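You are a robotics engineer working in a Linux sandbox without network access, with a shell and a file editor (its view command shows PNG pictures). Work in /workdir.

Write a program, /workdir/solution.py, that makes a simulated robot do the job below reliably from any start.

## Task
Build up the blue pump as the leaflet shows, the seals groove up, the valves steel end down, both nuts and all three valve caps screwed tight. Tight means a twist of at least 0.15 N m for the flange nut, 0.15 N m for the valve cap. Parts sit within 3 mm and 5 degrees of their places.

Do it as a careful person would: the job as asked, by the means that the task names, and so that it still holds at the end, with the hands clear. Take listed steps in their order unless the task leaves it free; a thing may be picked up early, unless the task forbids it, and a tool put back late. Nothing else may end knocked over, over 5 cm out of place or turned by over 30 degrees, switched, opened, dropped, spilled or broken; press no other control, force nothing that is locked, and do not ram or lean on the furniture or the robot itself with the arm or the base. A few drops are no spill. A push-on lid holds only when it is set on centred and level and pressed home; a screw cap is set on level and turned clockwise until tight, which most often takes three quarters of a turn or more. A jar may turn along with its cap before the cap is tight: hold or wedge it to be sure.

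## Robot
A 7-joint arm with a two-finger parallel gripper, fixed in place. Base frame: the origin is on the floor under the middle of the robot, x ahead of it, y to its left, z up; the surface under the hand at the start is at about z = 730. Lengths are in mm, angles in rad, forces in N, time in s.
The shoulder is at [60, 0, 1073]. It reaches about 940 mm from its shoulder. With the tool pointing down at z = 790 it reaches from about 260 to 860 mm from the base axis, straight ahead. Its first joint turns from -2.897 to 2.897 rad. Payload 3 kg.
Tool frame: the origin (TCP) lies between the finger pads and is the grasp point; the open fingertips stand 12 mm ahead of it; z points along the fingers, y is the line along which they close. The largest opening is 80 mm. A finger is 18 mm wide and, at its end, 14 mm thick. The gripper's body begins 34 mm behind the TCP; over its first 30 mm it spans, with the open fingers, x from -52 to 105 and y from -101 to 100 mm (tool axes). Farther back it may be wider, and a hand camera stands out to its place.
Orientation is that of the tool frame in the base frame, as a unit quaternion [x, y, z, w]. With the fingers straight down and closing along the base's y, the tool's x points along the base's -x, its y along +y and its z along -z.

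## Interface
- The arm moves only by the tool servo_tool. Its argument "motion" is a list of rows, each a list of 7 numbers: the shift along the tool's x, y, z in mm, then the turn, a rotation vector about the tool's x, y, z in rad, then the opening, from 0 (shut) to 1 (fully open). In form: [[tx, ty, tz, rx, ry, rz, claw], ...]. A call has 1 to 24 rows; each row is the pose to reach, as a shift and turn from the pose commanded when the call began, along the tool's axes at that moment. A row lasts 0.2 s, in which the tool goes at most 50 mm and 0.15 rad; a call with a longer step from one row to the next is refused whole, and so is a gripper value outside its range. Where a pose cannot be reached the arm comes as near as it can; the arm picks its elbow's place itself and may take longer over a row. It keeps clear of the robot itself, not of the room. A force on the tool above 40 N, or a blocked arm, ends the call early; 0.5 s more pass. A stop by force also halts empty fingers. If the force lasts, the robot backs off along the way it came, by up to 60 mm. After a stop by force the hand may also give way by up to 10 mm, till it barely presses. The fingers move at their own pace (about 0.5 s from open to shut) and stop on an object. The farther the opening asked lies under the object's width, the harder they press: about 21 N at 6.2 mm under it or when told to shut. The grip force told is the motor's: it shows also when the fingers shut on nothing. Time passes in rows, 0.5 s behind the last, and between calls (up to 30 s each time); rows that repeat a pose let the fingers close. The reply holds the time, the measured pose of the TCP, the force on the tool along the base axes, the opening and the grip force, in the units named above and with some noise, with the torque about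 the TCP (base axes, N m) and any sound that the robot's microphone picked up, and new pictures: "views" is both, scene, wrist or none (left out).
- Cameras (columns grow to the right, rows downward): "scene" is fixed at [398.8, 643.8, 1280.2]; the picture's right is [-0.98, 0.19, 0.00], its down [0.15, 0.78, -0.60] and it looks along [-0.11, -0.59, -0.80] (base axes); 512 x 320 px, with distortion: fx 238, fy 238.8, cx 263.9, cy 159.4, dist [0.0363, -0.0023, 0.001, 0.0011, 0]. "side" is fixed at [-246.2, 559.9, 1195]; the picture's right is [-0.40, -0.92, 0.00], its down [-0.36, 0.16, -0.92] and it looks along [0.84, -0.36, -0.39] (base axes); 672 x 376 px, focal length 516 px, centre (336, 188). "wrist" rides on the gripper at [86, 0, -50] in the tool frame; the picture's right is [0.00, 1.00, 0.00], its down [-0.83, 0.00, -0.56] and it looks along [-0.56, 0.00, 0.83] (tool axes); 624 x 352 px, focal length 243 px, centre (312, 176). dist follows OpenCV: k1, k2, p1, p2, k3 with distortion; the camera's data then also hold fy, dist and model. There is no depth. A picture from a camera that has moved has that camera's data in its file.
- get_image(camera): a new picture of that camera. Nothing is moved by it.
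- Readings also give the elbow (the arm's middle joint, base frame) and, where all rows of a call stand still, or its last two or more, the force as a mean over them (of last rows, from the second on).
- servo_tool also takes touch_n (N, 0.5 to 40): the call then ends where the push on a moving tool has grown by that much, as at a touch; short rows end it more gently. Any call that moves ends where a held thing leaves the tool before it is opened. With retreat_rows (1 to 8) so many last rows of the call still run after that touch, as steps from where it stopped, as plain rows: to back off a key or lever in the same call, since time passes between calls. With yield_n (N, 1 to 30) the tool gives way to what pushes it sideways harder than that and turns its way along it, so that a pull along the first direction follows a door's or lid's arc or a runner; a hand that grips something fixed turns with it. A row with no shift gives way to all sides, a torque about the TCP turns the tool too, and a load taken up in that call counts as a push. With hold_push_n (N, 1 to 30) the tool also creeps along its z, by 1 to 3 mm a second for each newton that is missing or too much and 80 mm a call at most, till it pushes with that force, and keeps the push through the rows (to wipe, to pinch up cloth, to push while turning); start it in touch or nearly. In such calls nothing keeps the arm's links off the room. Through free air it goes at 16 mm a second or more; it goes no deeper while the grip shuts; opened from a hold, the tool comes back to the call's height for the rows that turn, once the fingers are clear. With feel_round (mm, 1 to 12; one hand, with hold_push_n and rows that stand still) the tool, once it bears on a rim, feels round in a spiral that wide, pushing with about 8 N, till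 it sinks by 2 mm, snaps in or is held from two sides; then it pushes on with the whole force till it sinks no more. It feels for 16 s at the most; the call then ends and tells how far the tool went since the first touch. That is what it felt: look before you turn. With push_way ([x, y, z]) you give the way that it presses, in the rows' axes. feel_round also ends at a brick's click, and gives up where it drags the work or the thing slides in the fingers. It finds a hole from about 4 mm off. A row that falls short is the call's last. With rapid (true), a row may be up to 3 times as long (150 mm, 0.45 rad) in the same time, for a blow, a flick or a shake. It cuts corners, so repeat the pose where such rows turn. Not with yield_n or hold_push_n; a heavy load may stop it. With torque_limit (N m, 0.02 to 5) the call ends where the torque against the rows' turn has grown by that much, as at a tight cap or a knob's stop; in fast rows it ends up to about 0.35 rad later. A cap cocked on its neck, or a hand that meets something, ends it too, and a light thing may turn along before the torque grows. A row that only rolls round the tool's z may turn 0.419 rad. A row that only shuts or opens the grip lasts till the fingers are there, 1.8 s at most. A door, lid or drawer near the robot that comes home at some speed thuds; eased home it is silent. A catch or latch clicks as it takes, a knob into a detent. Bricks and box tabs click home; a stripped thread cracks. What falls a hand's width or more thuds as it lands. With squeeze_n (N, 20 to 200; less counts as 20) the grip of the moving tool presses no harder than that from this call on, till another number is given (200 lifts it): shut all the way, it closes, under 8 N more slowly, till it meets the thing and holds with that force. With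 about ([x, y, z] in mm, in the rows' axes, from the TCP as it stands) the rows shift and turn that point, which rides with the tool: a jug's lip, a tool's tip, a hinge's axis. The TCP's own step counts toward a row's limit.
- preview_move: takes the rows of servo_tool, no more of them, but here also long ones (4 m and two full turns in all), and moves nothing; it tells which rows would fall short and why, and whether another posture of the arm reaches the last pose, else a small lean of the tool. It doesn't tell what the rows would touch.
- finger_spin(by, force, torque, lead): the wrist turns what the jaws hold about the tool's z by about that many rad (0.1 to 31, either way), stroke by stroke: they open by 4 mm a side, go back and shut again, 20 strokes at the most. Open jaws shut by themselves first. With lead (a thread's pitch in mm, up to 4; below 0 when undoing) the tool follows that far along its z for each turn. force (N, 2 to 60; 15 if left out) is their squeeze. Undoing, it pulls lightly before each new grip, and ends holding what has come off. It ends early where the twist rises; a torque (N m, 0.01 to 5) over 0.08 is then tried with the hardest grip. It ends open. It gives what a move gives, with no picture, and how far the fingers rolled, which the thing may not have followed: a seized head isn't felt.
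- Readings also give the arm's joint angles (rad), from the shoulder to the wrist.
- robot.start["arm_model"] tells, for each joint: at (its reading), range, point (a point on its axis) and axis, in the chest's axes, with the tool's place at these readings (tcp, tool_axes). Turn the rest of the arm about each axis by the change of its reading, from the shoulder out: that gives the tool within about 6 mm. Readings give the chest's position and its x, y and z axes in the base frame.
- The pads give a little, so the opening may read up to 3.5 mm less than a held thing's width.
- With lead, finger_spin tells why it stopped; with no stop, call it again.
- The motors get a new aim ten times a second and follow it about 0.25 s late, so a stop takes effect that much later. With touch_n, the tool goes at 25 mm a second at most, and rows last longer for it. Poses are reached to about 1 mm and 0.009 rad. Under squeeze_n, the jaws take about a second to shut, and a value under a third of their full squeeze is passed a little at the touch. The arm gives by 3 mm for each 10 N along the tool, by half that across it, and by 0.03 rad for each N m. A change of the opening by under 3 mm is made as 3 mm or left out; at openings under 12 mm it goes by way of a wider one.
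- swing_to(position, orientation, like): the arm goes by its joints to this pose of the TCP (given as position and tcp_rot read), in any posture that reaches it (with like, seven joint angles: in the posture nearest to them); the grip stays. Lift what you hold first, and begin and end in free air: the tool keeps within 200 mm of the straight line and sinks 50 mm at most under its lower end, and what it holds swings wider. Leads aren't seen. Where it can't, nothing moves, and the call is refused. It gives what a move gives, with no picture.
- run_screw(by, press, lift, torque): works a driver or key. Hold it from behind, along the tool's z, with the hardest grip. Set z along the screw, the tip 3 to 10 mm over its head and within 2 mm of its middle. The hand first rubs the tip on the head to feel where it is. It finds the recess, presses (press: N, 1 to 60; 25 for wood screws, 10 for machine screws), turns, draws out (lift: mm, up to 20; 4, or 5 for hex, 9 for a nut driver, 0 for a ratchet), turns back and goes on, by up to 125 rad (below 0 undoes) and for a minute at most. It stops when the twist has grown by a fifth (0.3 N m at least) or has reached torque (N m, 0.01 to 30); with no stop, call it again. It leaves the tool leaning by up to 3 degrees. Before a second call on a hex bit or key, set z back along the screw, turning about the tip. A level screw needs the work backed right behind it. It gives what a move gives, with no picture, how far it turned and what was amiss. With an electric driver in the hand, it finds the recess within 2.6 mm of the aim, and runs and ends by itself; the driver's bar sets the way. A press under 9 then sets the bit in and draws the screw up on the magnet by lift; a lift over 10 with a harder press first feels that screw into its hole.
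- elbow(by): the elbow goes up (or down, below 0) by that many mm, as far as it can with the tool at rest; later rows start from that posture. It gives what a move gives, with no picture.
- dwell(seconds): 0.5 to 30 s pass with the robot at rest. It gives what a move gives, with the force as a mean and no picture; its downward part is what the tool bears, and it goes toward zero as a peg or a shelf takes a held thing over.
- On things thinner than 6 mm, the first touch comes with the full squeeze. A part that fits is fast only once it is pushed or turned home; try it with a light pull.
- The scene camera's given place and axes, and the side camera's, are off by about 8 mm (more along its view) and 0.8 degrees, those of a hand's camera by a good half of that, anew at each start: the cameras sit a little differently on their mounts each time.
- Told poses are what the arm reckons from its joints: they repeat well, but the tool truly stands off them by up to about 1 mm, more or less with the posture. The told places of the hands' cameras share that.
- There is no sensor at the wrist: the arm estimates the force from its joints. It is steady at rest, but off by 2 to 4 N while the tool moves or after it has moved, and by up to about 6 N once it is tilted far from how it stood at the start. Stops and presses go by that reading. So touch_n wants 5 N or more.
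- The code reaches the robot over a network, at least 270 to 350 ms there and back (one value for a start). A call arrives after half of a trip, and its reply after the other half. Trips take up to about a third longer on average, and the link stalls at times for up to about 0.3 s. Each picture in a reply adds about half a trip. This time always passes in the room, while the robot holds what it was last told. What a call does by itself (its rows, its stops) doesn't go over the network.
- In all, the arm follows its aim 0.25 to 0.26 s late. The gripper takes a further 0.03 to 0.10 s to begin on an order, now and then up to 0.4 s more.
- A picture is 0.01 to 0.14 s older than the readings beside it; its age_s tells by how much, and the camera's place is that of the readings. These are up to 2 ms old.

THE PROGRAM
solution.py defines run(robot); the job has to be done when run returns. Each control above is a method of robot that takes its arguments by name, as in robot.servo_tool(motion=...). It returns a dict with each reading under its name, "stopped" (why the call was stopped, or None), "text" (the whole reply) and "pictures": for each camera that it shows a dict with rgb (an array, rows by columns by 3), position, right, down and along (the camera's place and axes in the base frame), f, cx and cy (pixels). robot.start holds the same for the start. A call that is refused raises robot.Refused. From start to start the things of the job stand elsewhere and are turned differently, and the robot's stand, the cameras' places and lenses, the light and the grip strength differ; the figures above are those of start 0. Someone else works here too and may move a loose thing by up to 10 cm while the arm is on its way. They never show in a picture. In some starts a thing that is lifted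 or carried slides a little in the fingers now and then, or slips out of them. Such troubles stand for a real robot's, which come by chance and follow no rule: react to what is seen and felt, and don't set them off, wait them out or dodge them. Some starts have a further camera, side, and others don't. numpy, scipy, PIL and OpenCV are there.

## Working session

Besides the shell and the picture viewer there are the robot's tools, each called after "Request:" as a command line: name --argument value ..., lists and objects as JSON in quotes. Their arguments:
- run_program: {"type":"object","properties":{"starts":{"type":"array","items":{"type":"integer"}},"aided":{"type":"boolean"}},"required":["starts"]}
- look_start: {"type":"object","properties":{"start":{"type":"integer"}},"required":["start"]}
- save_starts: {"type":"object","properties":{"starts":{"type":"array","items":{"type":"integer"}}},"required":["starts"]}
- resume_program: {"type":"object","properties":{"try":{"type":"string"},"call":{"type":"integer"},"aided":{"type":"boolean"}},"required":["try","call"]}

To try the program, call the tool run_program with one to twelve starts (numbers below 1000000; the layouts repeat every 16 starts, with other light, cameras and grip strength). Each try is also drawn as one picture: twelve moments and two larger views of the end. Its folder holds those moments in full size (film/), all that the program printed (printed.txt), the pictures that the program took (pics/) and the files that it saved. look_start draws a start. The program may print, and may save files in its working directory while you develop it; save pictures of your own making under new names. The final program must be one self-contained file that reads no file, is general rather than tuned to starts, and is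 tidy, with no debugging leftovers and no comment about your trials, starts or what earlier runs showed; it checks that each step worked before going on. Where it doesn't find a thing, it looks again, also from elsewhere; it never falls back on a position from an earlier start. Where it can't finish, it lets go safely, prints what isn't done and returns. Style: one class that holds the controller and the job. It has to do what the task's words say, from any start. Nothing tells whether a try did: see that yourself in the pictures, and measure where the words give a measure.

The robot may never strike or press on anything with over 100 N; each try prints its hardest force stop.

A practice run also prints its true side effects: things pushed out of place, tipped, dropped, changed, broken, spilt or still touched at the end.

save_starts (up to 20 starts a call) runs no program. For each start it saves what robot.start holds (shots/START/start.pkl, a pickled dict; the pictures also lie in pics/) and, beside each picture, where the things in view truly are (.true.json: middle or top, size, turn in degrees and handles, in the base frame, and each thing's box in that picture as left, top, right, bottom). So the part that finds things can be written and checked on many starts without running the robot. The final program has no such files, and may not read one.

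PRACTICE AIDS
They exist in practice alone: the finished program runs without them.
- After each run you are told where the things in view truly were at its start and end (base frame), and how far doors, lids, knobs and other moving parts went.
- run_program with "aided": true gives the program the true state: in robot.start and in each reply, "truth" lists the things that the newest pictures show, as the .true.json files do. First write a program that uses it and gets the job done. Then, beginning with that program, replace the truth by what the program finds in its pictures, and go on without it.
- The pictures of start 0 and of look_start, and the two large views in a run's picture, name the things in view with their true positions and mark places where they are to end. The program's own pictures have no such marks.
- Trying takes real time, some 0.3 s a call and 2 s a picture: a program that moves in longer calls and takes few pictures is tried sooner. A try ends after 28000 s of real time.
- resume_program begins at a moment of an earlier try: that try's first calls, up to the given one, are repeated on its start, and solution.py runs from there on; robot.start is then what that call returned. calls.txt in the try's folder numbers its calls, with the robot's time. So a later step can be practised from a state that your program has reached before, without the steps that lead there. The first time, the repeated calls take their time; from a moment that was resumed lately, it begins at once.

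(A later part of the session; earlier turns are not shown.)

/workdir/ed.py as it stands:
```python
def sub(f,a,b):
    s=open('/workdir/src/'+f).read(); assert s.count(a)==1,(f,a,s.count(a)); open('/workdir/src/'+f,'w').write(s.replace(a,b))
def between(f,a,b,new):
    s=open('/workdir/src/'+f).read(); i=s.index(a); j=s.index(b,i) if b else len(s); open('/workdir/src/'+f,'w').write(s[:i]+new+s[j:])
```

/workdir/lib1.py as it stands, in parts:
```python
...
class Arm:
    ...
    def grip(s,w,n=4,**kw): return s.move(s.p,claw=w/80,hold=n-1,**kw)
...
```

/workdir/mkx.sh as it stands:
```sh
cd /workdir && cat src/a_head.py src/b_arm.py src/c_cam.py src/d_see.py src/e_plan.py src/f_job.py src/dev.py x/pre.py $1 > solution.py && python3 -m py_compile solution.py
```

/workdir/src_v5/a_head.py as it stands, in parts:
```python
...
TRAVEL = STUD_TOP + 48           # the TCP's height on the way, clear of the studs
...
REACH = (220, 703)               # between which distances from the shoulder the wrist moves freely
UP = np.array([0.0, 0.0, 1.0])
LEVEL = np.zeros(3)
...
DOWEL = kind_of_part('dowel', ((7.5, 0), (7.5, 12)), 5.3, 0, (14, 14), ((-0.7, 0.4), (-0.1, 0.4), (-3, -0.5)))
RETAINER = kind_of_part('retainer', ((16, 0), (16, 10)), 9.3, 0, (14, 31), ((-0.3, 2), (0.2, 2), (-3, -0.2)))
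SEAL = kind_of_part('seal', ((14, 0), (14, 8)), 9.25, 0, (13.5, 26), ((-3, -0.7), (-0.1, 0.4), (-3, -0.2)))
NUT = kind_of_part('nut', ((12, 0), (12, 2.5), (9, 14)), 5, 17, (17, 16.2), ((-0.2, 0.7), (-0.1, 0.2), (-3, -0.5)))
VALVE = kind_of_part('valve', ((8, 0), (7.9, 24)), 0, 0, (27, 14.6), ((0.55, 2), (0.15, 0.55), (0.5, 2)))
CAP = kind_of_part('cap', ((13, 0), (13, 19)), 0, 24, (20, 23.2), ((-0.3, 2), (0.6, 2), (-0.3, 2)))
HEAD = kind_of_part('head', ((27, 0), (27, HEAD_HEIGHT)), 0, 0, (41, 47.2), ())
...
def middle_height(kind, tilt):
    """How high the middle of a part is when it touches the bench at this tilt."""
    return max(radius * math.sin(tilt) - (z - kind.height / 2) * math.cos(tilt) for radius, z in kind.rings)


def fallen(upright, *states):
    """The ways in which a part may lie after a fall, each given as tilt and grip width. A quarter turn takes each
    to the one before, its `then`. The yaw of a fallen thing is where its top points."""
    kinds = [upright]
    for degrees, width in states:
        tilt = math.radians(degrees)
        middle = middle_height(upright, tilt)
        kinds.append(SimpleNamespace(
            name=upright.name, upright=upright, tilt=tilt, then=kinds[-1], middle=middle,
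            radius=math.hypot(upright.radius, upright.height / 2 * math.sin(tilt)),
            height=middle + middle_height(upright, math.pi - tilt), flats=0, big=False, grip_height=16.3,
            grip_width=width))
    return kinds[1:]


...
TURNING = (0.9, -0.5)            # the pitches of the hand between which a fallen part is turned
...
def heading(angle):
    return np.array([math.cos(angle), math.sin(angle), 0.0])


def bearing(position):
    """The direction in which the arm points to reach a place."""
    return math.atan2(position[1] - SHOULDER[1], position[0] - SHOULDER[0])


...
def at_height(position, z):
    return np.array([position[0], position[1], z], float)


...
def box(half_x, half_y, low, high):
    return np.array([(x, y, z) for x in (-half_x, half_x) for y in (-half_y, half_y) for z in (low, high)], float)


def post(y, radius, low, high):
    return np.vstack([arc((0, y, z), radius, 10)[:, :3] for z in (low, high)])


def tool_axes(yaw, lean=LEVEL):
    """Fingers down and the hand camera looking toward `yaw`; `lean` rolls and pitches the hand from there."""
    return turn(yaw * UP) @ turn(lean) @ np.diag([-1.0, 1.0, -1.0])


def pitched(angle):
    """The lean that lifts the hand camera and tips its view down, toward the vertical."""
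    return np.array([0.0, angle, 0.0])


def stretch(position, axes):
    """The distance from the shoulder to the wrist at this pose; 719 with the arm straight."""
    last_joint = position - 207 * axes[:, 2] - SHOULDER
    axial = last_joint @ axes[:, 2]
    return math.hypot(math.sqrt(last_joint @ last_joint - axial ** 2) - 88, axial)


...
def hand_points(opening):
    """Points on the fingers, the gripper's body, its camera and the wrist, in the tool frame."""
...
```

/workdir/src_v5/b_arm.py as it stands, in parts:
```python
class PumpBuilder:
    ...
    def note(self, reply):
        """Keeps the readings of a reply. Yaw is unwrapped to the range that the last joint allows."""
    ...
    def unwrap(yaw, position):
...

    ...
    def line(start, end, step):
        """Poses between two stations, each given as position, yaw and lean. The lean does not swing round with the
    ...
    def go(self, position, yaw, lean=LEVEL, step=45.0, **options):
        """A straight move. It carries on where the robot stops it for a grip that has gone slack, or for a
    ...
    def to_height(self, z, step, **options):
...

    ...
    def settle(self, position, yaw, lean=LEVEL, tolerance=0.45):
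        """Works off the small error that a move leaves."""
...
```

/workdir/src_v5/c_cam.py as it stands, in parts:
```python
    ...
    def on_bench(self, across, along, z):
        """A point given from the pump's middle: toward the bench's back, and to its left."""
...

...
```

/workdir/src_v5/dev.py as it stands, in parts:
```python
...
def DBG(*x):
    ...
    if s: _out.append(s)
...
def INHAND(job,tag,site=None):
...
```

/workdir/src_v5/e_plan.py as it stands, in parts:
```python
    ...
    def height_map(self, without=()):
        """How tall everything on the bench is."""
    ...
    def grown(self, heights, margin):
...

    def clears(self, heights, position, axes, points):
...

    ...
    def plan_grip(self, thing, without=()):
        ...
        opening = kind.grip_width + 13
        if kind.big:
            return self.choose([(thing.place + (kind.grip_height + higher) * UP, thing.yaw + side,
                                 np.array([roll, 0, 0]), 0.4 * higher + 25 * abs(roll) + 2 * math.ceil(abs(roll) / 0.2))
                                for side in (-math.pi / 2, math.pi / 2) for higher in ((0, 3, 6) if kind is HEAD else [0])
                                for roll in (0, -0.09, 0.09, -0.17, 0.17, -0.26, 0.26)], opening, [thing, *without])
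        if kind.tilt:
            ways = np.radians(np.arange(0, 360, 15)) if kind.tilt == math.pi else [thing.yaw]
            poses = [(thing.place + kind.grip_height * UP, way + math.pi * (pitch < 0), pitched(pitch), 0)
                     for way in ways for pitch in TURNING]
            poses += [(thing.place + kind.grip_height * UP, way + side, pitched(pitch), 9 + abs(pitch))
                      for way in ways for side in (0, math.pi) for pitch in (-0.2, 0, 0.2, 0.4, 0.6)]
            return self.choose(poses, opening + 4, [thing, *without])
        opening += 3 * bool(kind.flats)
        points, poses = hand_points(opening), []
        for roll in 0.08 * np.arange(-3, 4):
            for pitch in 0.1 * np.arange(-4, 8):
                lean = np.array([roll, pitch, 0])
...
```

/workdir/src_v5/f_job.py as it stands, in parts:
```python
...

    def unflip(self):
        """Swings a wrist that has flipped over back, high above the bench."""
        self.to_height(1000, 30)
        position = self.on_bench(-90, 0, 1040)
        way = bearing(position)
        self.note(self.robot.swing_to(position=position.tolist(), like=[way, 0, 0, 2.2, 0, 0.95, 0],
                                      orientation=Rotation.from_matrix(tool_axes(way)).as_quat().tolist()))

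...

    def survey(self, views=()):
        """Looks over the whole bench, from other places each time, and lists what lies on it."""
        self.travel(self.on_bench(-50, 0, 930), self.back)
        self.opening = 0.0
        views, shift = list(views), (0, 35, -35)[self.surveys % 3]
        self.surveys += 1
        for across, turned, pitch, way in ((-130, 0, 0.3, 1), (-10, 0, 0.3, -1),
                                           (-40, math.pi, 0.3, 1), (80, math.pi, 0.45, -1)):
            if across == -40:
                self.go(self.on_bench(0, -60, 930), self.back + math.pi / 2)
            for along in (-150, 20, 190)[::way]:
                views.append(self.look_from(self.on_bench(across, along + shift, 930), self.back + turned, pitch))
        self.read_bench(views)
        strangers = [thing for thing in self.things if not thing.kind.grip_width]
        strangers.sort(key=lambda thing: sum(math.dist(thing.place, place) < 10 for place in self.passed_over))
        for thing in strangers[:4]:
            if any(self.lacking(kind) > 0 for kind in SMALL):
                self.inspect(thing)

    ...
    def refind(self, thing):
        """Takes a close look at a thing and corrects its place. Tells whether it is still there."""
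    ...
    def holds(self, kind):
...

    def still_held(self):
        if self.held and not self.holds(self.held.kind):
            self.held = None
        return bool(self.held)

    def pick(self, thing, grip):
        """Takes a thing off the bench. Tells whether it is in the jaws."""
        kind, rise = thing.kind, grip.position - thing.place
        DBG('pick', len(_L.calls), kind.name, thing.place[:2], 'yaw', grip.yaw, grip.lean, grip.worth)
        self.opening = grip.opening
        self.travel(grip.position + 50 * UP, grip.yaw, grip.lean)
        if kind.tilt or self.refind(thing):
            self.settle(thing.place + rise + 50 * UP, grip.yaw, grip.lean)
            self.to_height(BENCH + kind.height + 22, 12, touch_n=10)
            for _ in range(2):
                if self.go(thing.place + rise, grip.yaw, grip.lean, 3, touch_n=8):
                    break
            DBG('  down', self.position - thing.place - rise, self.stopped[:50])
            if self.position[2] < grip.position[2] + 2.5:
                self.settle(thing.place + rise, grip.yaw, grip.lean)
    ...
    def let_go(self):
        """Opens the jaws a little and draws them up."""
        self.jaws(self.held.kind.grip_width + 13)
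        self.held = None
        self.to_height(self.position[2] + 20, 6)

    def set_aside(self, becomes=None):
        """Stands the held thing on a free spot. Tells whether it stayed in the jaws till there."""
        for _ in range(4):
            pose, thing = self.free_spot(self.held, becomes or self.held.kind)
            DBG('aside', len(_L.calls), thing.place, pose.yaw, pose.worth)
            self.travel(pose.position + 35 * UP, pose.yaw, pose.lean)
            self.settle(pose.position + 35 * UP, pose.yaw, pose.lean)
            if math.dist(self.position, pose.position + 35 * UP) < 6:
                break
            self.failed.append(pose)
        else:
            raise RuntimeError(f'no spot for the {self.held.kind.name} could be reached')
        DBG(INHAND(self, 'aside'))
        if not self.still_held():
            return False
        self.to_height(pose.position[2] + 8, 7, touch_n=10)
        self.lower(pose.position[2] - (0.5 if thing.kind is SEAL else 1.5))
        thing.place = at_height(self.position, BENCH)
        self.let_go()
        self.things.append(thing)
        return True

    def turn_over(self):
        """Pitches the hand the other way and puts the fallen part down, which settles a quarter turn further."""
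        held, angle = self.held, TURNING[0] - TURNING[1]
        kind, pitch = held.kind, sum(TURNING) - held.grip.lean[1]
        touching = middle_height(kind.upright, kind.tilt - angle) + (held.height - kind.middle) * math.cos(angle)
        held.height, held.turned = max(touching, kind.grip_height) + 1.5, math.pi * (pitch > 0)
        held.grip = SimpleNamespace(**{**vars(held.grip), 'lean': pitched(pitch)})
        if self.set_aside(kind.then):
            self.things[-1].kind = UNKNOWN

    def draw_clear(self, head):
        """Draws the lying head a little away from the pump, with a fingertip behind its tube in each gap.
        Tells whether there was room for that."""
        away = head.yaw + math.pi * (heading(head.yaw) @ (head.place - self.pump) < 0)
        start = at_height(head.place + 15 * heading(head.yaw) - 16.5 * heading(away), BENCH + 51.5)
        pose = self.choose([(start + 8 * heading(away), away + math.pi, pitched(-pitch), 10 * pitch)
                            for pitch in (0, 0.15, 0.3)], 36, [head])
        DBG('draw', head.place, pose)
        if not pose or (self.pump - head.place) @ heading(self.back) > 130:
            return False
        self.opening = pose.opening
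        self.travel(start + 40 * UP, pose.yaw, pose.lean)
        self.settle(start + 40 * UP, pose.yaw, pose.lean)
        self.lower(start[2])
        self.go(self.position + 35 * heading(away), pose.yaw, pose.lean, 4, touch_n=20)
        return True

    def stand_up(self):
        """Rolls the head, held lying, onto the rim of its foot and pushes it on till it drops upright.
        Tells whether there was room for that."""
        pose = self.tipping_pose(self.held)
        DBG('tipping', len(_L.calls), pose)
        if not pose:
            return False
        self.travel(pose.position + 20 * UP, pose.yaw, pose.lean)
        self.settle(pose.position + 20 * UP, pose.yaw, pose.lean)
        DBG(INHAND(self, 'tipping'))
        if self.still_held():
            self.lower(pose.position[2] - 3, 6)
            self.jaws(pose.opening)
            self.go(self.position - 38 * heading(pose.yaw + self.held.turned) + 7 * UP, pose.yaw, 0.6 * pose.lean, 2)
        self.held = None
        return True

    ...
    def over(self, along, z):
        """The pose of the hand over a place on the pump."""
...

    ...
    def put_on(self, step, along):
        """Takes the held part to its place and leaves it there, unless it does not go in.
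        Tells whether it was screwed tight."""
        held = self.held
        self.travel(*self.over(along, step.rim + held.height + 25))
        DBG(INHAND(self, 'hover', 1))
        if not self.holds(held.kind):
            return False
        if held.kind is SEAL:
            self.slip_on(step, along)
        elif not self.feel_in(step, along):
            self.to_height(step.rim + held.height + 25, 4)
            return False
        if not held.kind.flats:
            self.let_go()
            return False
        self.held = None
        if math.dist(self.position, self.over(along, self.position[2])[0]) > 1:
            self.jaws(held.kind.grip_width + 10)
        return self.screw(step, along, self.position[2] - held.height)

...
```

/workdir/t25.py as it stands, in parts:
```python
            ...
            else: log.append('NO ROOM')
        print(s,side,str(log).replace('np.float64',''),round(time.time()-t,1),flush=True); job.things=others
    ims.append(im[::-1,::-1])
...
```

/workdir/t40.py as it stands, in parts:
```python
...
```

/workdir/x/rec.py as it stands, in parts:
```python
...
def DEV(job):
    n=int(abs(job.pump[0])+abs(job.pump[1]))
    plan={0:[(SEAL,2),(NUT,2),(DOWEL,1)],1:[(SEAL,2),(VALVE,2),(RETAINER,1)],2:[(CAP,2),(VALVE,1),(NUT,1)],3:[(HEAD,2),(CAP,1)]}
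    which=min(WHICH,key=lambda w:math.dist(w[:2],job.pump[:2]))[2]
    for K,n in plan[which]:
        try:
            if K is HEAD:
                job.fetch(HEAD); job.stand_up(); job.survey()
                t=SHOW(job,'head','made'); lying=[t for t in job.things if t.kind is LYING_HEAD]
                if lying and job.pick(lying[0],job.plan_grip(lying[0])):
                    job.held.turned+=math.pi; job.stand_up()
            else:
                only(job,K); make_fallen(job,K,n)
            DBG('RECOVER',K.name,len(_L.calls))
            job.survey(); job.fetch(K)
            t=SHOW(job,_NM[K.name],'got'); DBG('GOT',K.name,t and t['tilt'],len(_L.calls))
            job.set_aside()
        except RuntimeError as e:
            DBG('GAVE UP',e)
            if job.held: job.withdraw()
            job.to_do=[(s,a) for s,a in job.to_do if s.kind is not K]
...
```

```bash
cd /workdir; cat x/pre.py; python3 - <<'E'
from ed import *
sub('f_job.py','''        self.held = None
        self.to_height(self.position[2] + 20, 6)
''','''        self.held = None
        self.to_height(self.position[2] + 32, 6)
''')
sub('f_job.py','"""Opens the jaws a little and draws them up."""','"""Opens the jaws a little and draws them up, clear of the part."""')
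between('f_job.py','    def unflip(self):','    def survey(','''    def straighten(self):
        """Swings the arm back into its plain posture, elbow up, high above the bench."""
        position = self.on_bench(-40, 0, 1000)
        way = bearing(position)
        DBG('straighten', len(_L.calls), np.array(self.joints))
        self.to_height(position[2], 40)
        self.go(position, way + 0.79)
        self.note(self.robot.swing_to(position=position.tolist(), like=[way, 0, 0, 2.3, 0, 0.9, -0.79],
                                      orientation=Rotation.from_matrix(tool_axes(way + 0.79)).as_quat().tolist()))
        DBG('   ->', np.array(self.joints), self.position - position, _L.calls[-1][2]['time_s'] - _L.calls[-2][2]['time_s'], self.stopped[:60], self.width)

    def cross_to(self, end, points):
        """Moves over to a station at travelling height; by way of the pump where the direct way is tight."""
        start, room = (self.position, self.yaw, self.lean), self.grown(self.height_map(), 14)
        if not all(self.clears(room, *pose, points) and stretch(*pose) > REACH[0] for pose in self.line(start, end, 20)):
            hub = self.on_bench(-50, 0, end[0][2] + 10)
            for _, way, _ in (start, end):
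                self.go(hub, bearing(hub) + np.clip(way - bearing(hub), -1.8, 3.3))
        return self.go(*end)

    def travel(self, position, yaw, lean=LEVEL):
        """Rises, crosses over and comes down to the pose. Tells whether it got there. The arm is straightened on
        the way where its elbow has wandered aside or its wrist has flipped over."""
        points, z = hand_points(self.opening), max(TRAVEL, position[2])
        if self.held and self.held.kind.big:
            points, z = np.vstack([points, box(107, 27, -8, HEAD.grip_height + 6)]), max(z, TRAVEL + 25)
        end = at_height(position, z), self.unwrap(yaw, position), lean
        if self.position[2] < z - 3:
            self.to_height(z, 30)
        if abs(self.joints[2]) > (1.6 if self.held else 0.9) or abs(self.joints[4]) > 2.4:
            self.straighten()
        if not self.cross_to(end, points):
            self.straighten()
            self.cross_to(end, points)
        if z > position[2] and math.dist(self.position[:2], position[:2]) < 20:
            self.go(position, yaw, lean, 25)
        DBG('   travel', self.position - position, self.stopped[:60], np.array(_L.calls[-1][2]['joint angles']))
        return math.dist(self.position, position) < 6

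''')
sub('a_head.py','''grip_height=16.3,
            grip_width=width))''','''grip_height=16.3,
            grip_width=width, shift=3.5 * (degrees == 180)))''')
sub('a_head.py','''    to the one before, its `then`. The yaw of a fallen thing is where its top points."""''','''    to the one before, its `then`. The yaw of a fallen thing is where its top points. The jaws take it `shift` off
    its middle, so that it hangs low after the turn and does not drop."""''')
sub('e_plan.py','''            poses = [(thing.place + kind.grip_height * UP, way + math.pi * (pitch < 0), pitched(pitch), 0)
                     for way in ways for pitch in TURNING]''','''            poses = [(thing.place + kind.grip_height * UP + kind.shift * heading(way), way + math.pi * (pitch < 0),
                      pitched(pitch), 0) for way in ways for pitch in TURNING]''')
sub('f_job.py','''        touching = middle_height(kind.upright, kind.tilt - angle) + (held.height - kind.middle) * math.cos(angle)
''','''        touching = (middle_height(kind.upright, kind.tilt - angle) + (held.height - kind.middle) * math.cos(angle)
                    + kind.shift * math.sin(angle))
''')
E
cat > x/post.py <<'E'
exec(open('/workdir/x/rec.py').read()) if False else None
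E
python3 - <<'E'
s=open('/workdir/x/rec.py').read()
s=s.replace("plan={0:[(SEAL,2),(NUT,2),(DOWEL,1)],1:[(SEAL,2),(VALVE,2),(RETAINER,1)],2:[(CAP,2),(VALVE,1),(NUT,1)],3:[(HEAD,2),(CAP,1)]}",
"""plan={0:[(NUT,2),(NUT,2),(SEAL,2)],1:[(NUT,2),(VALVE,2),(NUT,2)],2:[(CAP,2),(NUT,2),(DOWEL,1)],3:[(HEAD,2),(CAP,1)]}
    def J(tag): r=_L.calls[-1][2]; DBG(tag,np.array(r['joint angles']),r['elbow'],r['position'],r['time_s'],r.get('stopped'))
    p=job.on_bench(0,60,1000); job.to_height(1000,30); job.go(p,job.back+1.57); J('before'); b=bearing(p)
    q=Rotation.from_matrix(job.axes).as_quat().tolist()
    job.note(job.robot.swing_to(position=p.tolist(),orientation=q,like=[b+1.76,-1.01,-1.67,2.24,-1.16,1.16,-0.61])); J('swung')
    job.note(job.robot.elbow(by=300)); J('elbow up')
    job.note(job.robot.elbow(by=-120)); J('elbow down')
    job.straighten(); J('straight')
    job.note(job.robot.swing_to(position=p.tolist(),orientation=q,like=[b,0.2,0,2.2,2.85,-0.57,-2.57])); J('flipped')
    job.straighten(); J('straight')""")
open('/workdir/x/post.py','w').write(s)
E
sh mkx.sh x/post.py
```

```text
def SHOW(job,name,tag='',near=None):
    job.snap(); T=_L.truth or []
    T=[t for t in (T['things'] if isinstance(T,dict) else T) if name in t['name']]
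    t=min(T,key=lambda t:np.linalg.norm(np.array(t['centre'])-job.position),default=None)
    DBG('  ',tag,len(_L.calls)-1,job.position,'w',job.width,job.squeeze,t and (t['centre'],t['tilt'],t['foot_top_z']))
    return t
def BEGIN(job):
    views = job.find_pump()[1:7]
    job.learn_mat(views)
    job.bench = job.grid(job.pump, 350, 440, 2.0)
    job.fixed = np.zeros(job.bench.shape, np.float32)
    job.survey(views)
def _run(robot):
    job=PumpBuilder(robot); BEGIN(job); DEV(job)
```

```bash
cd /workdir; python3 - <<'E'
from ed import *
sub('f_job.py','''        self.travel(grip.position + 50 * UP, grip.yaw, grip.lean)
        if kind.tilt or self.refind(thing):''','''        if self.travel(grip.position + 50 * UP, grip.yaw, grip.lean) and (kind.tilt or self.refind(thing)):''')
sub('f_job.py','''            self.travel(pose.position + 35 * UP, pose.yaw, pose.lean)
            self.settle(pose.position + 35 * UP, pose.yaw, pose.lean)
            if math.dist(self.position, pose.position + 35 * UP) < 6:
                break
            self.failed.append(pose)
        else:
            raise RuntimeError(f'no spot for the {self.held.kind.name} could be reached')
''','''            if self.travel(pose.position + 35 * UP, pose.yaw, pose.lean):
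                break
            self.failed.append(pose)
        else:
            raise RuntimeError(f'no spot for the {self.held.kind.name} could be reached')
        self.settle(pose.position + 35 * UP, pose.yaw, pose.lean)
''')
sub('f_job.py','''        self.travel(*self.over(along, step.rim + held.height + 25))
        DBG(INHAND(self, 'hover', 1))
        if not self.holds(held.kind):
''','''        arrived = self.travel(*self.over(along, step.rim + held.height + 25))
        DBG(INHAND(self, 'hover', 1))
        if not (arrived and self.holds(held.kind)):
''')
sub('f_job.py','''        self.travel(start + 40 * UP, pose.yaw, pose.lean)
        self.settle(start + 40 * UP, pose.yaw, pose.lean)
''','''        if not self.travel(start + 40 * UP, pose.yaw, pose.lean):
            return False
        self.settle(start + 40 * UP, pose.yaw, pose.lean)
''')
sub('f_job.py','''        if not pose:
            return False
        self.travel(pose.position + 20 * UP, pose.yaw, pose.lean)
''','''        if not (pose and self.travel(pose.position + 20 * UP, pose.yaw, pose.lean)):
            return False
''')
E
sh mkx.sh x/post.py
```

```text
(no output)
```

Request:
run_program --starts '[49,51,61,57]' --aided true

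```text
start 49: the program ran to its end; ended at 1769 s after 1017 calls; force stops 0; side effects: none; picture: runs/051_start49/film.png
truly, at the start (base frame, mm): alloy pump head middle [484.0, -130.0, 755.0], turned 79.0 degrees; hollow dowel middle [572.0, 179.0, 736.0], turned 87.0 degrees; hollow dowel middle [471.0, 6.0, 736.0], turned -151.0 degrees; seal retainer middle [492.0, 94.0, 735.0], turned -165.0 degrees; cup seal middle [397.0, -13.0, 734.0], turned -1.0 degrees; cage valve middle [637.0, -318.0, 742.0], turned -132.0 degrees; seal retainer middle [400.0, 221.0, 735.0], turned -44.0 degrees; cup seal middle [713.0, 252.0, 734.0], turned 155.0 degrees; cage valve middle [661.0, -228.0, 742.0], turned -175.0 degrees; seal retainer middle [685.0, 79.0, 735.0], turned 40.0 degrees; cup seal middle [618.0, 194.0, 734.0], turned 13.0 degrees; cage valve middle [706.0, -166.0, 742.0], turned -68.0 degrees; flange nut middle [775.0, -242.0, 737.0], turned -50.0 degrees; flange nut middle [705.0, -10.0, 737.0], turned -148.0 degrees; valve cap middle [489.0, -274.0, 739.0], turned 167.0 degrees; valve cap middle [609.0, -255.0, 739.0], turned -133.0 degrees
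truly, at the end (base frame, mm): alloy pump head middle [484.0, -130.0, 755.0], turned 79.0 degrees; hollow dowel middle [572.0, 179.0, 736.0], turned 87.0 degrees; hollow dowel middle [471.0, 6.0, 736.0], turned -151.0 degrees; seal retainer middle [492.0, 94.0, 735.0], turned -165.0 degrees; cup seal middle [397.0, -13.0, 734.0], turned -1.0 degrees; cage valve middle [637.0, -318.0, 742.0], turned -132.0 degrees; seal retainer middle [400.0, 221.0, 735.0], turned -44.0 degrees; cup seal middle [713.0, 252.0, 734.0], turned 155.0 degrees; cage valve middle [661.0, -228.0, 742.0], turned -175.0 degrees; seal retainer middle [685.0, 79.0, 735.0], turned 40.0 degrees; cup seal middle [646.0, 158.0, 734.0], turned -3.0 degrees; flange nut middle [408.0, 72.0, 737.0], turned 139.0 degrees; flange nut middle [705.0, -10.0, 737.0], turned -148.0 degrees; valve cap middle [609.0, -255.0, 739.0], turned -133.0 degrees; valve cap middle [700.0, -62.0, 739.0], turned -178.0 degrees; brass jet middle [610.0, 251.0, 740.0], turned -67.0 degrees

start 51: the program ran to its end; ended at 1518 s after 903 calls; force stops 0; side effects: none; picture: runs/051_start51/film.png
truly, at the start (base frame, mm): alloy pump head middle [390.0, 189.0, 755.0], turned 149.0 degrees; hollow dowel middle [621.0, 352.0, 736.0], turned -18.0 degrees; hollow dowel middle [565.0, 392.0, 736.0], turned -132.0 degrees; seal retainer middle [292.0, 361.0, 735.0], turned 112.0 degrees; cup seal middle [218.0, 385.0, 734.0], turned -40.0 degrees; cage valve middle [579.0, 123.0, 742.0], turned -60.0 degrees; seal retainer middle [534.0, 460.0, 735.0], turned 120.0 degrees; cup seal middle [388.0, 434.0, 734.0], turned 52.0 degrees; cage valve middle [560.0, 166.0, 742.0], turned -34.0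 degrees; seal retainer middle [421.0, 498.0, 735.0], turned -174.0 degrees; cup seal middle [432.0, 617.0, 734.0], turned 57.0 degrees; cage valve middle [671.0, 277.0, 742.0], turned -24.0 degrees; flange nut middle [762.0, 246.0, 737.0], turned 129.0 degrees; flange nut middle [606.0, 435.0, 737.0], turned -133.0 degrees; valve cap middle [479.0, 65.0, 739.0], turned -70.0 degrees; valve cap middle [499.0, 217.0, 739.0], turned -134.0 degrees
truly, at the end (base frame, mm): alloy pump head middle [390.0, 189.0, 755.0], turned 149.0 degrees; hollow dowel middle [621.0, 352.0, 736.0], turned -18.0 degrees; hollow dowel middle [565.0, 392.0, 736.0], turned -132.0 degrees; seal retainer middle [292.0, 361.0, 735.0], turned 112.0 degrees; cup seal middle [218.0, 385.0, 734.0], turned -40.0 degrees; cage valve middle [579.0, 123.0, 742.0], turned -60.0 degrees; seal retainer middle [534.0, 460.0, 735.0], turned 120.0 degrees; cup seal middle [388.0, 434.0, 734.0], turned 52.0 degrees; cage valve middle [361.0, 316.0, 742.0], turned 74.0 degrees; seal retainer middle [421.0, 498.0, 735.0], turned -174.0 degrees; cup seal middle [432.0, 617.0, 734.0], turned 57.0 degrees; cage valve middle [671.0, 277.0, 742.0], turned -24.0 degrees; flange nut middle [627.0, 186.0, 737.0], turned 86.0 degrees; flange nut middle [606.0, 435.0, 737.0], turned -133.0 degrees; valve cap middle [479.0, 65.0, 739.0], turned -70.0 degrees; valve cap middle [499.0, 217.0, 739.0], turned -134.0 degrees

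start 61: the program ran to its end; ended at 3204 s after 1689 calls; force stops 0; side effects: tp dowel0 on the floor; picture: runs/051_start61/film.png
truly, at the start (base frame, mm): alloy pump head middle [326.0, 271.0, 755.0], turned -42.0 degrees; hollow dowel middle [544.0, 312.0, 736.0], turned 15.0 degrees; hollow dowel middle [318.0, 363.0, 736.0], turned -180.0 degrees; seal retainer middle [157.0, 407.0, 735.0], turned -63.0 degrees; cup seal middle [54.0, 439.0, 734.0], turned -47.0 degrees; cage valve middle [502.0, 150.0, 742.0], turned -15.0 degrees; seal retainer middle [319.0, 675.0, 735.0], turned 178.0 degrees; cup seal middle [288.0, 623.0, 734.0], turned 138.0 degrees; cage valve middle [490.0, 223.0, 742.0], turned -20.0 degrees; seal retainer middle [258.0, 471.0, 735.0], turned 151.0 degrees; cup seal middle [412.0, 578.0, 734.0], turned 106.0 degrees; cage valve middle [551.0, 233.0, 742.0], turned -4.0 degrees; flange nut middle [538.0, 99.0, 737.0], turned 40.0 degrees; flange nut middle [598.0, 369.0, 737.0], turned -28.0 degrees; valve cap middle [347.0, 149.0, 739.0], turned -122.0 degrees; valve cap middle [587.0, 199.0, 739.0], turned 43.0 degrees
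truly, at the end (base frame, mm): alloy pump head middle [326.0, 271.0, 755.0], turned -42.0 degrees; hollow dowel middle [318.0, 363.0, 736.0], turned -180.0 degrees; seal retainer middle [157.0, 407.0, 735.0], turned -63.0 degrees; cup seal middle [52.0, 442.0, 734.0], turned -46.0 degrees; cage valve middle [502.0, 150.0, 742.0], turned -15.0 degrees; seal retainer middle [319.0, 675.0, 735.0], turned 178.0 degrees; cup seal middle [288.0, 623.0, 734.0], turned 138.0 degrees; cage valve middle [490.0, 223.0, 742.0], turned -20.0 degrees; seal retainer middle [258.0, 471.0, 735.0], turned 151.0 degrees; cup seal middle [412.0, 578.0, 734.0], turned 106.0 degrees; cage valve middle [551.0, 233.0, 742.0], turned -4.0 degrees; flange nut middle [538.0, 99.0, 737.0], turned 40.0 degrees; flange nut middle [614.0, 291.0, 740.0], turned 18.0 degrees; valve cap middle [403.0, 115.0, 739.0], turned -55.0 degrees; valve cap middle [587.0, 199.0, 739.0], turned 43.0 degrees; valve cap middle [416.0, 477.0, 739.0], turned -91.0 degrees

start 57: the program ran to its end; ended at 1448 s after 840 calls; force stops 0; side effects: none; picture: runs/051_start57/film.png
truly, at the start (base frame, mm): alloy pump head middle [304.0, 409.0, 755.0], turned -175.0 degrees; hollow dowel middle [84.0, 612.0, 736.0], turned -134.0 degrees; hollow dowel middle [80.0, 512.0, 736.0], turned -94.0 degrees; seal retainer middle [161.0, 442.0, 735.0], turned 177.0 degrees; cup seal middle [128.0, 366.0, 734.0], turned 111.0 degrees; cage valve middle [521.0, 496.0, 742.0], turned 13.0 degrees; seal retainer middle [282.0, 477.0, 735.0], turned -177.0 degrees; cup seal middle [120.0, 543.0, 734.0], turned -1.0 degrees; cage valve middle [507.0, 441.0, 742.0], turned 64.0 degrees;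 seal retainer middle [358.0, 655.0, 735.0], turned -93.0 degrees; cup seal middle [224.0, 685.0, 734.0], turned -109.0 degrees; cage valve middle [415.0, 643.0, 742.0], turned -107.0 degrees; flange nut middle [464.0, 629.0, 737.0], turned 132.0 degrees; flange nut middle [304.0, 657.0, 737.0], turned 124.0 degrees; valve cap middle [582.0, 451.0, 739.0], turned -62.0 degrees; valve cap middle [426.0, 472.0, 739.0], turned 18.0 degrees
truly, at the end (base frame, mm): alloy pump head middle [304.0, 409.0, 755.0], turned -175.0 degrees; hollow dowel middle [142.0, 626.0, 736.0], turned -124.0 degrees; hollow dowel middle [80.0, 512.0, 736.0], turned -94.0 degrees; seal retainer middle [161.0, 442.0, 735.0], turned 177.0 degrees; cup seal middle [128.0, 366.0, 734.0], turned 111.0 degrees; cage valve middle [521.0, 496.0, 742.0], turned 13.0 degrees; seal retainer middle [282.0, 477.0, 735.0], turned -177.0 degrees; cup seal middle [120.0, 543.0, 734.0], turned -1.0 degrees; cage valve middle [507.0, 441.0, 742.0], turned 64.0 degrees; seal retainer middle [358.0, 655.0, 735.0], turned -93.0 degrees; cup seal middle [224.0, 685.0, 734.0], turned -109.0 degrees; cage valve middle [415.0, 643.0, 742.0], turned -107.0 degrees; flange nut middle [548.0, 365.0, 737.0], turned 21.0 degrees; flange nut middle [304.0, 657.0, 737.0], turned 124.0 degrees; valve cap middle [466.0, 369.0, 739.0], turned 111.0 degrees; valve cap middle [426.0, 472.0, 739.0], turned 18.0 degrees
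```

```bash
cd /workdir; for r in runs/051_*; do echo "== $r: $(cat $r/printed.txt | head -3)"; grep -E "^before|^swung|^elbow|^straight |^flipped|MADE|RECOVER|GOT|GAVE|NOGRIP|inspect|REFUSED|reach|block|limit|sound" $r/out.txt | sed -e 's/np.float64//g; s/array//g; s/true.*tilt/tilt/' | cut -c1-150 | head -60; grep -c straighten $r/out.txt; done; grep -A1 ^straighten runs/051_start49/out.txt | head -40; python3 t40.py 051
```

```text
== runs/051_start49: 
before [-0.33  0.05  0.32  2.2  -0.02  0.89 -1.57] [157.0, -7.0, 1385.1] [595.5, -10.5, 1000.5] 95.0 None
swung [ 1.71 -0.93 -1.5   2.13 -0.98  1.3  -0.93] [176.7, -237.1, 1265.2] [595.6, -10.7, 999.7] 99.3 None
  !! reach 65 [595.6, -10.0, 999.4] [1.836, -0.18, -1.831, 2.201, -0.216, 0.904, -1.428]
elbow up [ 1.84 -0.18 -1.83  2.2  -0.22  0.9  -1.43] [157.1, -54.0, 1380.0] [595.6, -10.0, 999.4] 101.4 None
elbow down [ 1.71 -0.93 -1.5   2.13 -0.98  1.29 -0.93] [177.0, -236.1, 1266.1] [595.1, -10.5, 999.7] 103.4 None
straight [-0.09 -0.05 -0.06  2.33  0.    0.87 -0.79] [126.0, -9.9, 1392.8] [555.4, -70.5, 999.7] 110.2 None
flipped [-1.78 -1.16  1.43  2.11  1.15  1.48 -2.32] [201.1, 260.9, 1209.1] [595.5, -10.3, 999.7] 113.9 None
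straight [-0.17 -0.05  0.03  2.33 -0.    0.86 -0.79] [126.0, -8.9, 1392.9] [555.3, -70.3, 999.6] 121.0 None
MADE nut 0 108 [-0.7  2. ]
MADE nut 1 180 [-4.2 -5.7]
RECOVER nut 152
inspect 198 [412.86 128.01] 4 ('nut', 3.14, ([410.92, 129.79]), (0.0), (0.8)) tilt 180 z [730.0, 744.0]
inspect 259 [409.22 139.59] 4 ('nut', 1.88, ([407.33, 139.5 ]), (2.09), (0.47)) tilt 108 z [722.0, 758.0]
inspect 334 [407.22  70.3 ] 4 ('nut', 0.0, ([407.27,  70.62]), (0.16), (0.71)) tilt 0 z [730.0, 744.0]
GOT nut 0 351
MADE nut 0 108 [1.6 5.1]
MADE nut 1 180 [ 1.  -9.1]
RECOVER nut 436
inspect 482 [409.3   61.59] 4 ('nut', 3.14, ([408.2 ,  63.69]), (0.0), (0.81)) tilt 180 z [730.0, 744.0]
inspect 556 [411.22 141.59] 4 ('nut', 1.88, ([410.08, 141.48]), (2.1), (0.4)) tilt 108 z [722.0, 758.0]
inspect 629 [402.07  72.23] 4 ('nut', 0.0, ([401.78,  72.31]), (0.32), (0.75)) tilt 0 z [730.0, 744.0]
GOT nut 0 646
MADE seal 0 90 [-7.6  3.6]
MADE seal 1 180 [-0.8  0.1]
RECOVER seal 732
inspect 778 [647.3  157.65] 4 ('seal', 3.14, ([647.47, 158.  ]), (0.0), (0.68)) tilt 180 z [730.0, 738.0]
inspect 848 [466.68 313.21] 4 None None
inspect 865 [641.21 155.83] 4 ('seal', 1.57, ([640.36, 159.85]), (8.85), (0.73)) tilt 90 z [726.0, 762.0]
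inspect 990 [646.62 156.81] 4 ('seal', 0.0, ([646.61, 156.99]), (0.0), (0.82)) tilt 0 z [730.0, 738.0]
GOT seal 2 1006
10
== runs/051_start51: 
before [ 0.46  0.1   0.3   2.15 -0.04  0.9  -1.57] [146.9, 70.0, 1379.9] [463.2, 378.4, 999.6] 88.0 None
swung [ 2.54 -0.94 -1.53  2.07 -1.    1.31 -0.95] [316.1, -74.9, 1260.9] [463.1, 377.5, 999.9] 92.3 None
  !! reach 62 [463.2, 377.9, 1000.4] [2.681, -0.288, -1.878, 2.136, -0.346, 0.941, -1.354]
elbow up [ 2.68 -0.29 -1.88  2.14 -0.35  0.94 -1.35] [197.2, 19.9, 1369.1] [463.2, 377.9, 1000.4] 94.2 None
elbow down [ 2.55 -0.99 -1.51  2.06 -1.04  1.35 -0.93] [323.1, -79.1, 1249.1] [463.4, 377.7, 1000.1] 96.1 None
straight [ 0.72 -0.   -0.08  2.27 -0.01  0.87 -0.79] [125.8, 47.9, 1388.9] [477.2, 307.0, 999.7] 103.1 None
flipped [-1.03 -0.68  1.64  2.1   0.76  1.13 -2.12] [26.9, 216.9, 1315.1] [463.1, 378.0, 999.7] 106.8 None
straight [ 0.5   0.    0.14  2.26 -0.    0.88 -0.79] [127.0, 48.9, 1388.9] [477.8, 307.3, 999.6] 113.7 None
  !! sound 83 heard: thud
inspect 134 [600.27 272.01] 4 None None
inspect 151 [765.68 327.3 ] 4 ('nut', 1.88, ([762.68, 327.51]), (5.39), (0.53)) tilt 108 z [726.0, 754.0]
inspect 242 [325.12 472.61] 4 ('nut', 0.0, ([324.89, 472.48]), (0.69), (0.71)) tilt 0 z [730.0, 744.0]
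NOGRIP namespace(position=([638.27, 192.13, 746.3 ]), yaw=(8.63937979737193), lean=([ 0. , -0.5,  0. ]), opening=37.2, merit=(10.877285156166007), wor
RECOVER nut 275
inspect 318 [634.09 196.64] 4 ('nut', 0.0, ([634.22, 196.54]), (0.7), (0.78)) tilt 0 z [730.0, 744.0]
GOT nut 0 331
MADE valve 0 90 [-1.4 -3.1]
MADE valve 1 180 [-2.7 -8.7]
RECOVER valve 422
inspect 465 [318.68 465.52] 4 ('valve', 3.14, ([318.67, 465.25]), (0.0), (0.64)) tilt 180 z [730.0, 754.0]
  !! sound 478 heard: thud
inspect 526 [144.69 506.38] 4 None None
inspect 543 [489.65 639.61] 4 ('valve', 3.14, ([488.46, 639.37]), (0.0), (0.64)) tilt 180 z [730.0, 754.0]
inspect 610 [342.69 495.24] 4 ('valve', 1.57, ([342.66, 494.13]), (3.99), (0.55)) tilt 90 z [727.0, 749.0]
inspect 707 [320.62 468.19] 4 ('valve', 0.0, ([320.67, 468.33]), (0.0), (0.63)) tilt 0 z [730.0, 754.0]
GOT valve 0 720
inspect 789 [637.03 188.97] 4 ('nut', 0.0, ([637.03, 189.08]), (0.52), (0.76)) tilt 0 z [730.0, 744.0]
NOGRIP namespace(position=([627.27, 184.23, 746.3 ]), yaw=(8.63937979737193), lean=([ 0. , -0.5,  0. ]), opening=37.2, merit=(10.873907719728962), wor
RECOVER nut 828
inspect 871 [620.99 190.6 ] 4 ('nut', 0.0, ([621.09, 190.42]), (0.16), (0.76)) tilt 0 z [730.0, 744.0]
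GOT nut 0 890
4
== runs/051_start57: 
before [ 0.48  0.23  0.78  2.05 -0.2   0.93 -1.78] [148.0, 110.9, 1367.0] [259.9, 543.8, 999.8] 86.7 None
swung [ 2.01  0.24 -0.83  2.04  0.22  0.94 -2.07] [59.1, 144.2, 1366.1] [260.1, 544.4, 999.9] 90.3 None
  !! reach 62 [260.0, 544.4, 999.9] [2.009, 0.244, -0.827, 2.042, 0.22, 0.939, -2.072]
elbow up [ 2.01  0.24 -0.83  2.04  0.22  0.94 -2.07] [60.0, 144.0, 1365.9] [260.0, 544.4, 999.9] 91.5 None
  !! reach 63 [259.6, 544.8, 1000.1] [2.416, 0.55, -1.323, 2.012, 0.618, 1.063, -2.335]
elbow down [ 2.42  0.55 -1.32  2.01  0.62  1.06 -2.33] [-23.0, 181.1, 1332.0] [259.6, 544.8, 1000.1] 93.2 None
straight [ 1.14  0.14 -0.04  2.09  0.    0.92 -0.79] [116.0, 111.1, 1374.9] [320.4, 504.1, 999.7] 100.9 None
flipped [ 2.4   0.53 -1.31  2.01  0.6   1.06 -2.33] [-17.9, 179.1, 1334.0] [260.7, 544.4, 1000.0] 104.5 None
straight [ 1.15  0.14 -0.06  2.09  0.01  0.92 -0.8 ] [115.0, 112.0, 1375.0] [320.1, 504.8, 999.8] 111.9 None
MADE cap 0 90 [ 3.7 -6.4]
MADE cap 1 180 [ 4.3 -2. ]
RECOVER cap 147
inspect 187 [470.08 364.33] 3 None None
inspect 204 [434.13 566.34] 4 None None
inspect 229 [ 38.17 768.43] 4 None None
inspect 229 [ 38.18 802.43] 0 [] []
inspect 269 [376.08 334.35] 3 ('cap', 3.14, ([374.95, 335.07]), (0.0), (0.65)) tilt 180 z [730.0, 749.0]
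inspect 330 [124.56 585.58] 4 ('cap', 1.57, ([122.33, 584.42]), (5.23), (0.55)) tilt 90 z [724.0, 760.0]
inspect 406 [530.19 834.32] 0 [] []
inspect 418 [464.86 369.54] 3 ('cap', 0.0, ([464.89, 369.52]), (-0.0), (0.68)) tilt 0 z [730.0, 749.0]
GOT cap 0 430
NOGRIP namespace(position=([548.3, 360.8, 746.3]), yaw=(7.853981633974483), lean=([ 0. , -0.5,  0. ]), opening=37.2, merit=(11.927778199672943), worth
RECOVER nut 484
inspect 528 [548.13 363.72] 4 ('nut', 0.0, ([547.1 , 363.99]), (0.53), (0.74)) tilt 0 z [730.0, 744.0]
GOT nut 0 541
MADE dowel 0 90 [ 5.8 -7.6]
RECOVER dowel 611
inspect 654 [ 98.13 594.41] 4 ('dowel', 1.57, ([ 98.22, 593.86]), (5.23), (0.5)) tilt 90 z [729.0, 746.0]
inspect 726 [ 94.1  434.41] 4 ('dowel', 1.57, ([ 92.86, 434.72]), (4.74), (0.45)) tilt 90 z [728.0, 747.0]
inspect 819 [ 92.77 418.3 ] 4 ('dowel', 0.0, ([ 92.39, 418.38]), (0.0), (0.7)) tilt 0 z [730.0, 742.0]
GOT dowel 0 832
3
== runs/051_start61: 
before [ 1.   -0.03 -0.05  2.29 -0.    0.87 -1.4 ] [104.0, 60.3, 1390.9] [357.3, 414.6, 1001.0] 90.0 None
swung [ 2.59 -0.9  -1.45  2.22 -0.95  1.26 -0.74] [309.1, -57.0, 1277.1] [357.0, 413.7, 1000.1] 93.5 None
  !! reach 62 [357.2, 413.9, 1000.1] [2.424, -0.223, -1.45, 2.288, -0.284, 0.901, -1.197]
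elbow up [ 2.42 -0.22 -1.45  2.29 -0.28  0.9  -1.2 ] [159.0, 22.1, 1383.0] [357.2, 413.9, 1000.1] 95.4 None
elbow down [ 2.6  -0.95 -1.44  2.21 -1.    1.31 -0.72] [318.1, -60.2, 1264.1] [357.5, 413.7, 1000.1] 97.4 None
straight [ 0.82 -0.16  0.01  2.45  0.    0.85 -0.79] [81.1, 24.1, 1398.1] [371.8, 343.2, 1000.1] 104.0 None
flipped [-0.67 -0.79  1.47  2.23  0.86  1.18 -2.01] [-59.2, 200.1, 1302.1] [357.0, 413.8, 1000.0] 107.6 None
straight [ 0.8  -0.16  0.04  2.45  0.01  0.85 -0.8 ] [79.9, 24.8, 1397.9] [371.5, 343.4, 1000.0] 114.5 None
MADE cap 0 90 [ 6.2 -5. ]
MADE cap 1 180 [-0.3  0.6]
RECOVER cap 170
inspect 217 [388.42 125.19] 4 ('cap', 3.14, ([389.19, 126.95]), (0.0), (0.65)) tilt 180 z [730.0, 749.0]
inspect 284 [413.93  65.81] 4 ('cap', 1.57, ([413.91,  67.78]), (4.35), (0.55)) tilt 90 z [724.0, 760.0]
inspect 374 [391.23 129.08] 4 ('cap', 0.0, ([391.32, 128.11]), (0.17), (0.72)) tilt 0 z [730.0, 749.0]
GOT cap 0 390
MADE nut 0 79 [207.5 172.6]
NOGRIP namespace(position=([610. , 287. , 746.3]), yaw=(0.09635684670795563), lean=([0. , 0.2, 0. ]), opening=37.5, merit=(2.212703715777787), worth=1
RECOVER nut 458
inspect 501 [402.57 115.37] 4 ('cap', 0.0, ([402.62, 114.4 ]), (-0.01), (0.67)) tilt 0 z [730.0, 749.0]
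inspect 518 [494.31 304.89] 4 None None
inspect 535 [624.46 259.77] 4 ('nut', 3.14, ([620.41, 261.02]), (0.0), (0.87)) tilt 180 z [730.0, 744.0]
inspect 604 [610.29 288.04] 4 ('nut', 1.88, ([608.22, 287.96]), (1.75), (0.53)) tilt 108 z [722.0, 758.0]
inspect 701 [307.03 540.96] 4 ('nut', 0.0, ([307.26, 540.68]), (0.34), (0.71)) tilt 0 z [730.0, 744.0]
GOT nut 0 714
MADE dowel 0 90 [19.6 87.3]
RECOVER dowel 770
inspect 815 [617.36 292.29] 4 ('nut', 1.88, ([614.43, 291.09]), (5.02), (0.54)) tilt 108 z [726.0, 754.0]
inspect 832 [630.02 367.25] 4 ('dowel', 1.57, ([629.76, 367.44]), (6.44), (0.47)) tilt 90 z [729.0, 746.0]
  !! sound 843 heard: thud
  !! sound 844 heard: thud, thud, thud
inspect 897 [329.89 695.06] 4 None None
inspect 897 [396.27 778.56] 0 [] []
inspect 914 [131.32 555.57] 4 None None
inspect 931 [183.6  607.94] 4 None None
inspect 975 [495.72 306.31] 4 None None
inspect 992 [131.32 555.57] 4 None None
inspect 1009 [183.6  607.94] 4 None None
inspect 1037 [384.98 753.09] 0 [] []
inspect 1050 [728.95 429.57] 2 None None
inspect 1067 [494.31 304.89] 4 None None
inspect 1084 [131.32 555.57] 4 None None
inspect 1125 [ 38.7  542.04] 3 None None
inspect 1142 [183.6  607.94] 4 None None
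inspect 1159 [131.32 555.57] 4 None None
inspect 1203 [495.72 306.31] 4 None None
inspect 1220 [183.6  607.94] 4 None None
inspect 1237 [131.32 555.57] 4 None None
inspect 1273 [745.93 418.28] 1 ('nut', 1.88, ([751.87, 419.2 ]), (1.87), (0.49)) tilt 108 z [726.0, 754.0]
inspect 1293 [329.89 695.06] 4 None None
inspect 1310 [495.72 306.31] 4 None None
inspect 1327 [183.6  607.94] 4 None None
inspect 1370 [ 38.7  542.04] 3 None None
inspect 1389 [329.89 695.06] 4 None None
inspect 1409 [495.72 306.31] 4 None None
inspect 1426 [131.32 555.57] 4 None None
inspect 1470 [183.6  607.94] 4 None None
inspect 1489 [495.72 306.31] 4 None None
inspect 1506 [131.32 555.57] 4 None None
inspect 1554 [727.54 428.16] 3 None None
inspect 1572 [183.6  607.94] 4 None None
13
straighten 33 [ 0.68  0.32 -0.92  2.2   0.37  0.78  1.1 ]
   -> [-0.04 -0.05 -0.1   2.33 -0.01  0.86 -0.78] [ 0.46 -0.24  0.1 ] 2.6  69.7
--
straighten 67 [ 1.71 -0.93 -1.5   2.13 -0.98  1.29 -0.93]
   -> [-0.09 -0.05 -0.06  2.33  0.    0.87 -0.79] [-0.04 -0.24 -0.3 ] 3.5  0.0
--
straighten 71 [-1.78 -1.16  1.43  2.11  1.15  1.48 -2.32]
   -> [-0.17 -0.05  0.03  2.33 -0.    0.86 -0.79] [-0.14 -0.04 -0.4 ] 3.8  0.0
--
straighten 153 [-1.78 -0.42  2.21  2.15  0.04  1.59 -0.4 ]
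   -> [-0.15 -0.05  0.02  2.33  0.    0.86 -0.79] [-0.14  0.16 -0.3 ] 4.0  33.0
--
straighten 289 [-0.62 -0.26  1.19  2.69 -0.7   1.03 -0.72]
   -> [-0.16 -0.05  0.02  2.33  0.    0.86 -0.79] [ 0.36 -0.24  0.3 ] 2.0  33.2
--
straighten 409 [ 1.31 -0.25 -1.14  2.69  0.36  0.75 -2.18]
   -> [-0.07 -0.05 -0.07  2.33 -0.01  0.86 -0.78] [-0.04  0.66 -0.3 ] 2.4  37.8
--
straighten 437 [-0.81 -0.17  1.36  2.6  -0.65  1.18 -0.62]
   -> [-0.2  -0.05  0.06  2.33  0.    0.86 -0.79] [-0.14  0.36  0.4 ] 2.1  33.8
--
straighten 550 [ 1.38 -0.35 -1.09  2.76 -0.54  0.63 -0.79]
   -> [-0.05 -0.05 -0.09  2.33 -0.01  0.86 -0.78] [ 0.16  0.36 -0.1 ] 3.2  69.9
--
straighten 584 [-0.65 -0.28  1.23  2.69 -0.68  1.02 -0.73]
   -> [-0.15 -0.05  0.01  2.33  0.    0.87 -0.79] [ 0.16 -0.24  0.4 ] 1.9  34.0
--
straighten 764 [ 1.19  0.67 -1.01  1.96  0.72  0.93  0.97]
   -> [-0.09 -0.05 -0.05  2.33 -0.01  0.86 -0.79] [-0.24 -0.64  0.4 ] 3.2  70.1
051_start49 elbow aside 284 (r 500 #72) J5 1.5 J6min -0.02 J1off 2.3 out-excess 0.05
051_start51 elbow aside 238 (r 553 #64) J5 1.0 J6min -0.37 J1off 1.9 out-excess 0.13
051_start57 elbow aside 193 (r 567 #65) J5 1.3 J6min -0.39 J1off 1.3 out-excess 0.10
051_start61 elbow aside 245 (r 510 #63) J5 1.5 J6min -0.09 J1off 2.3 out-excess 0.10
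```

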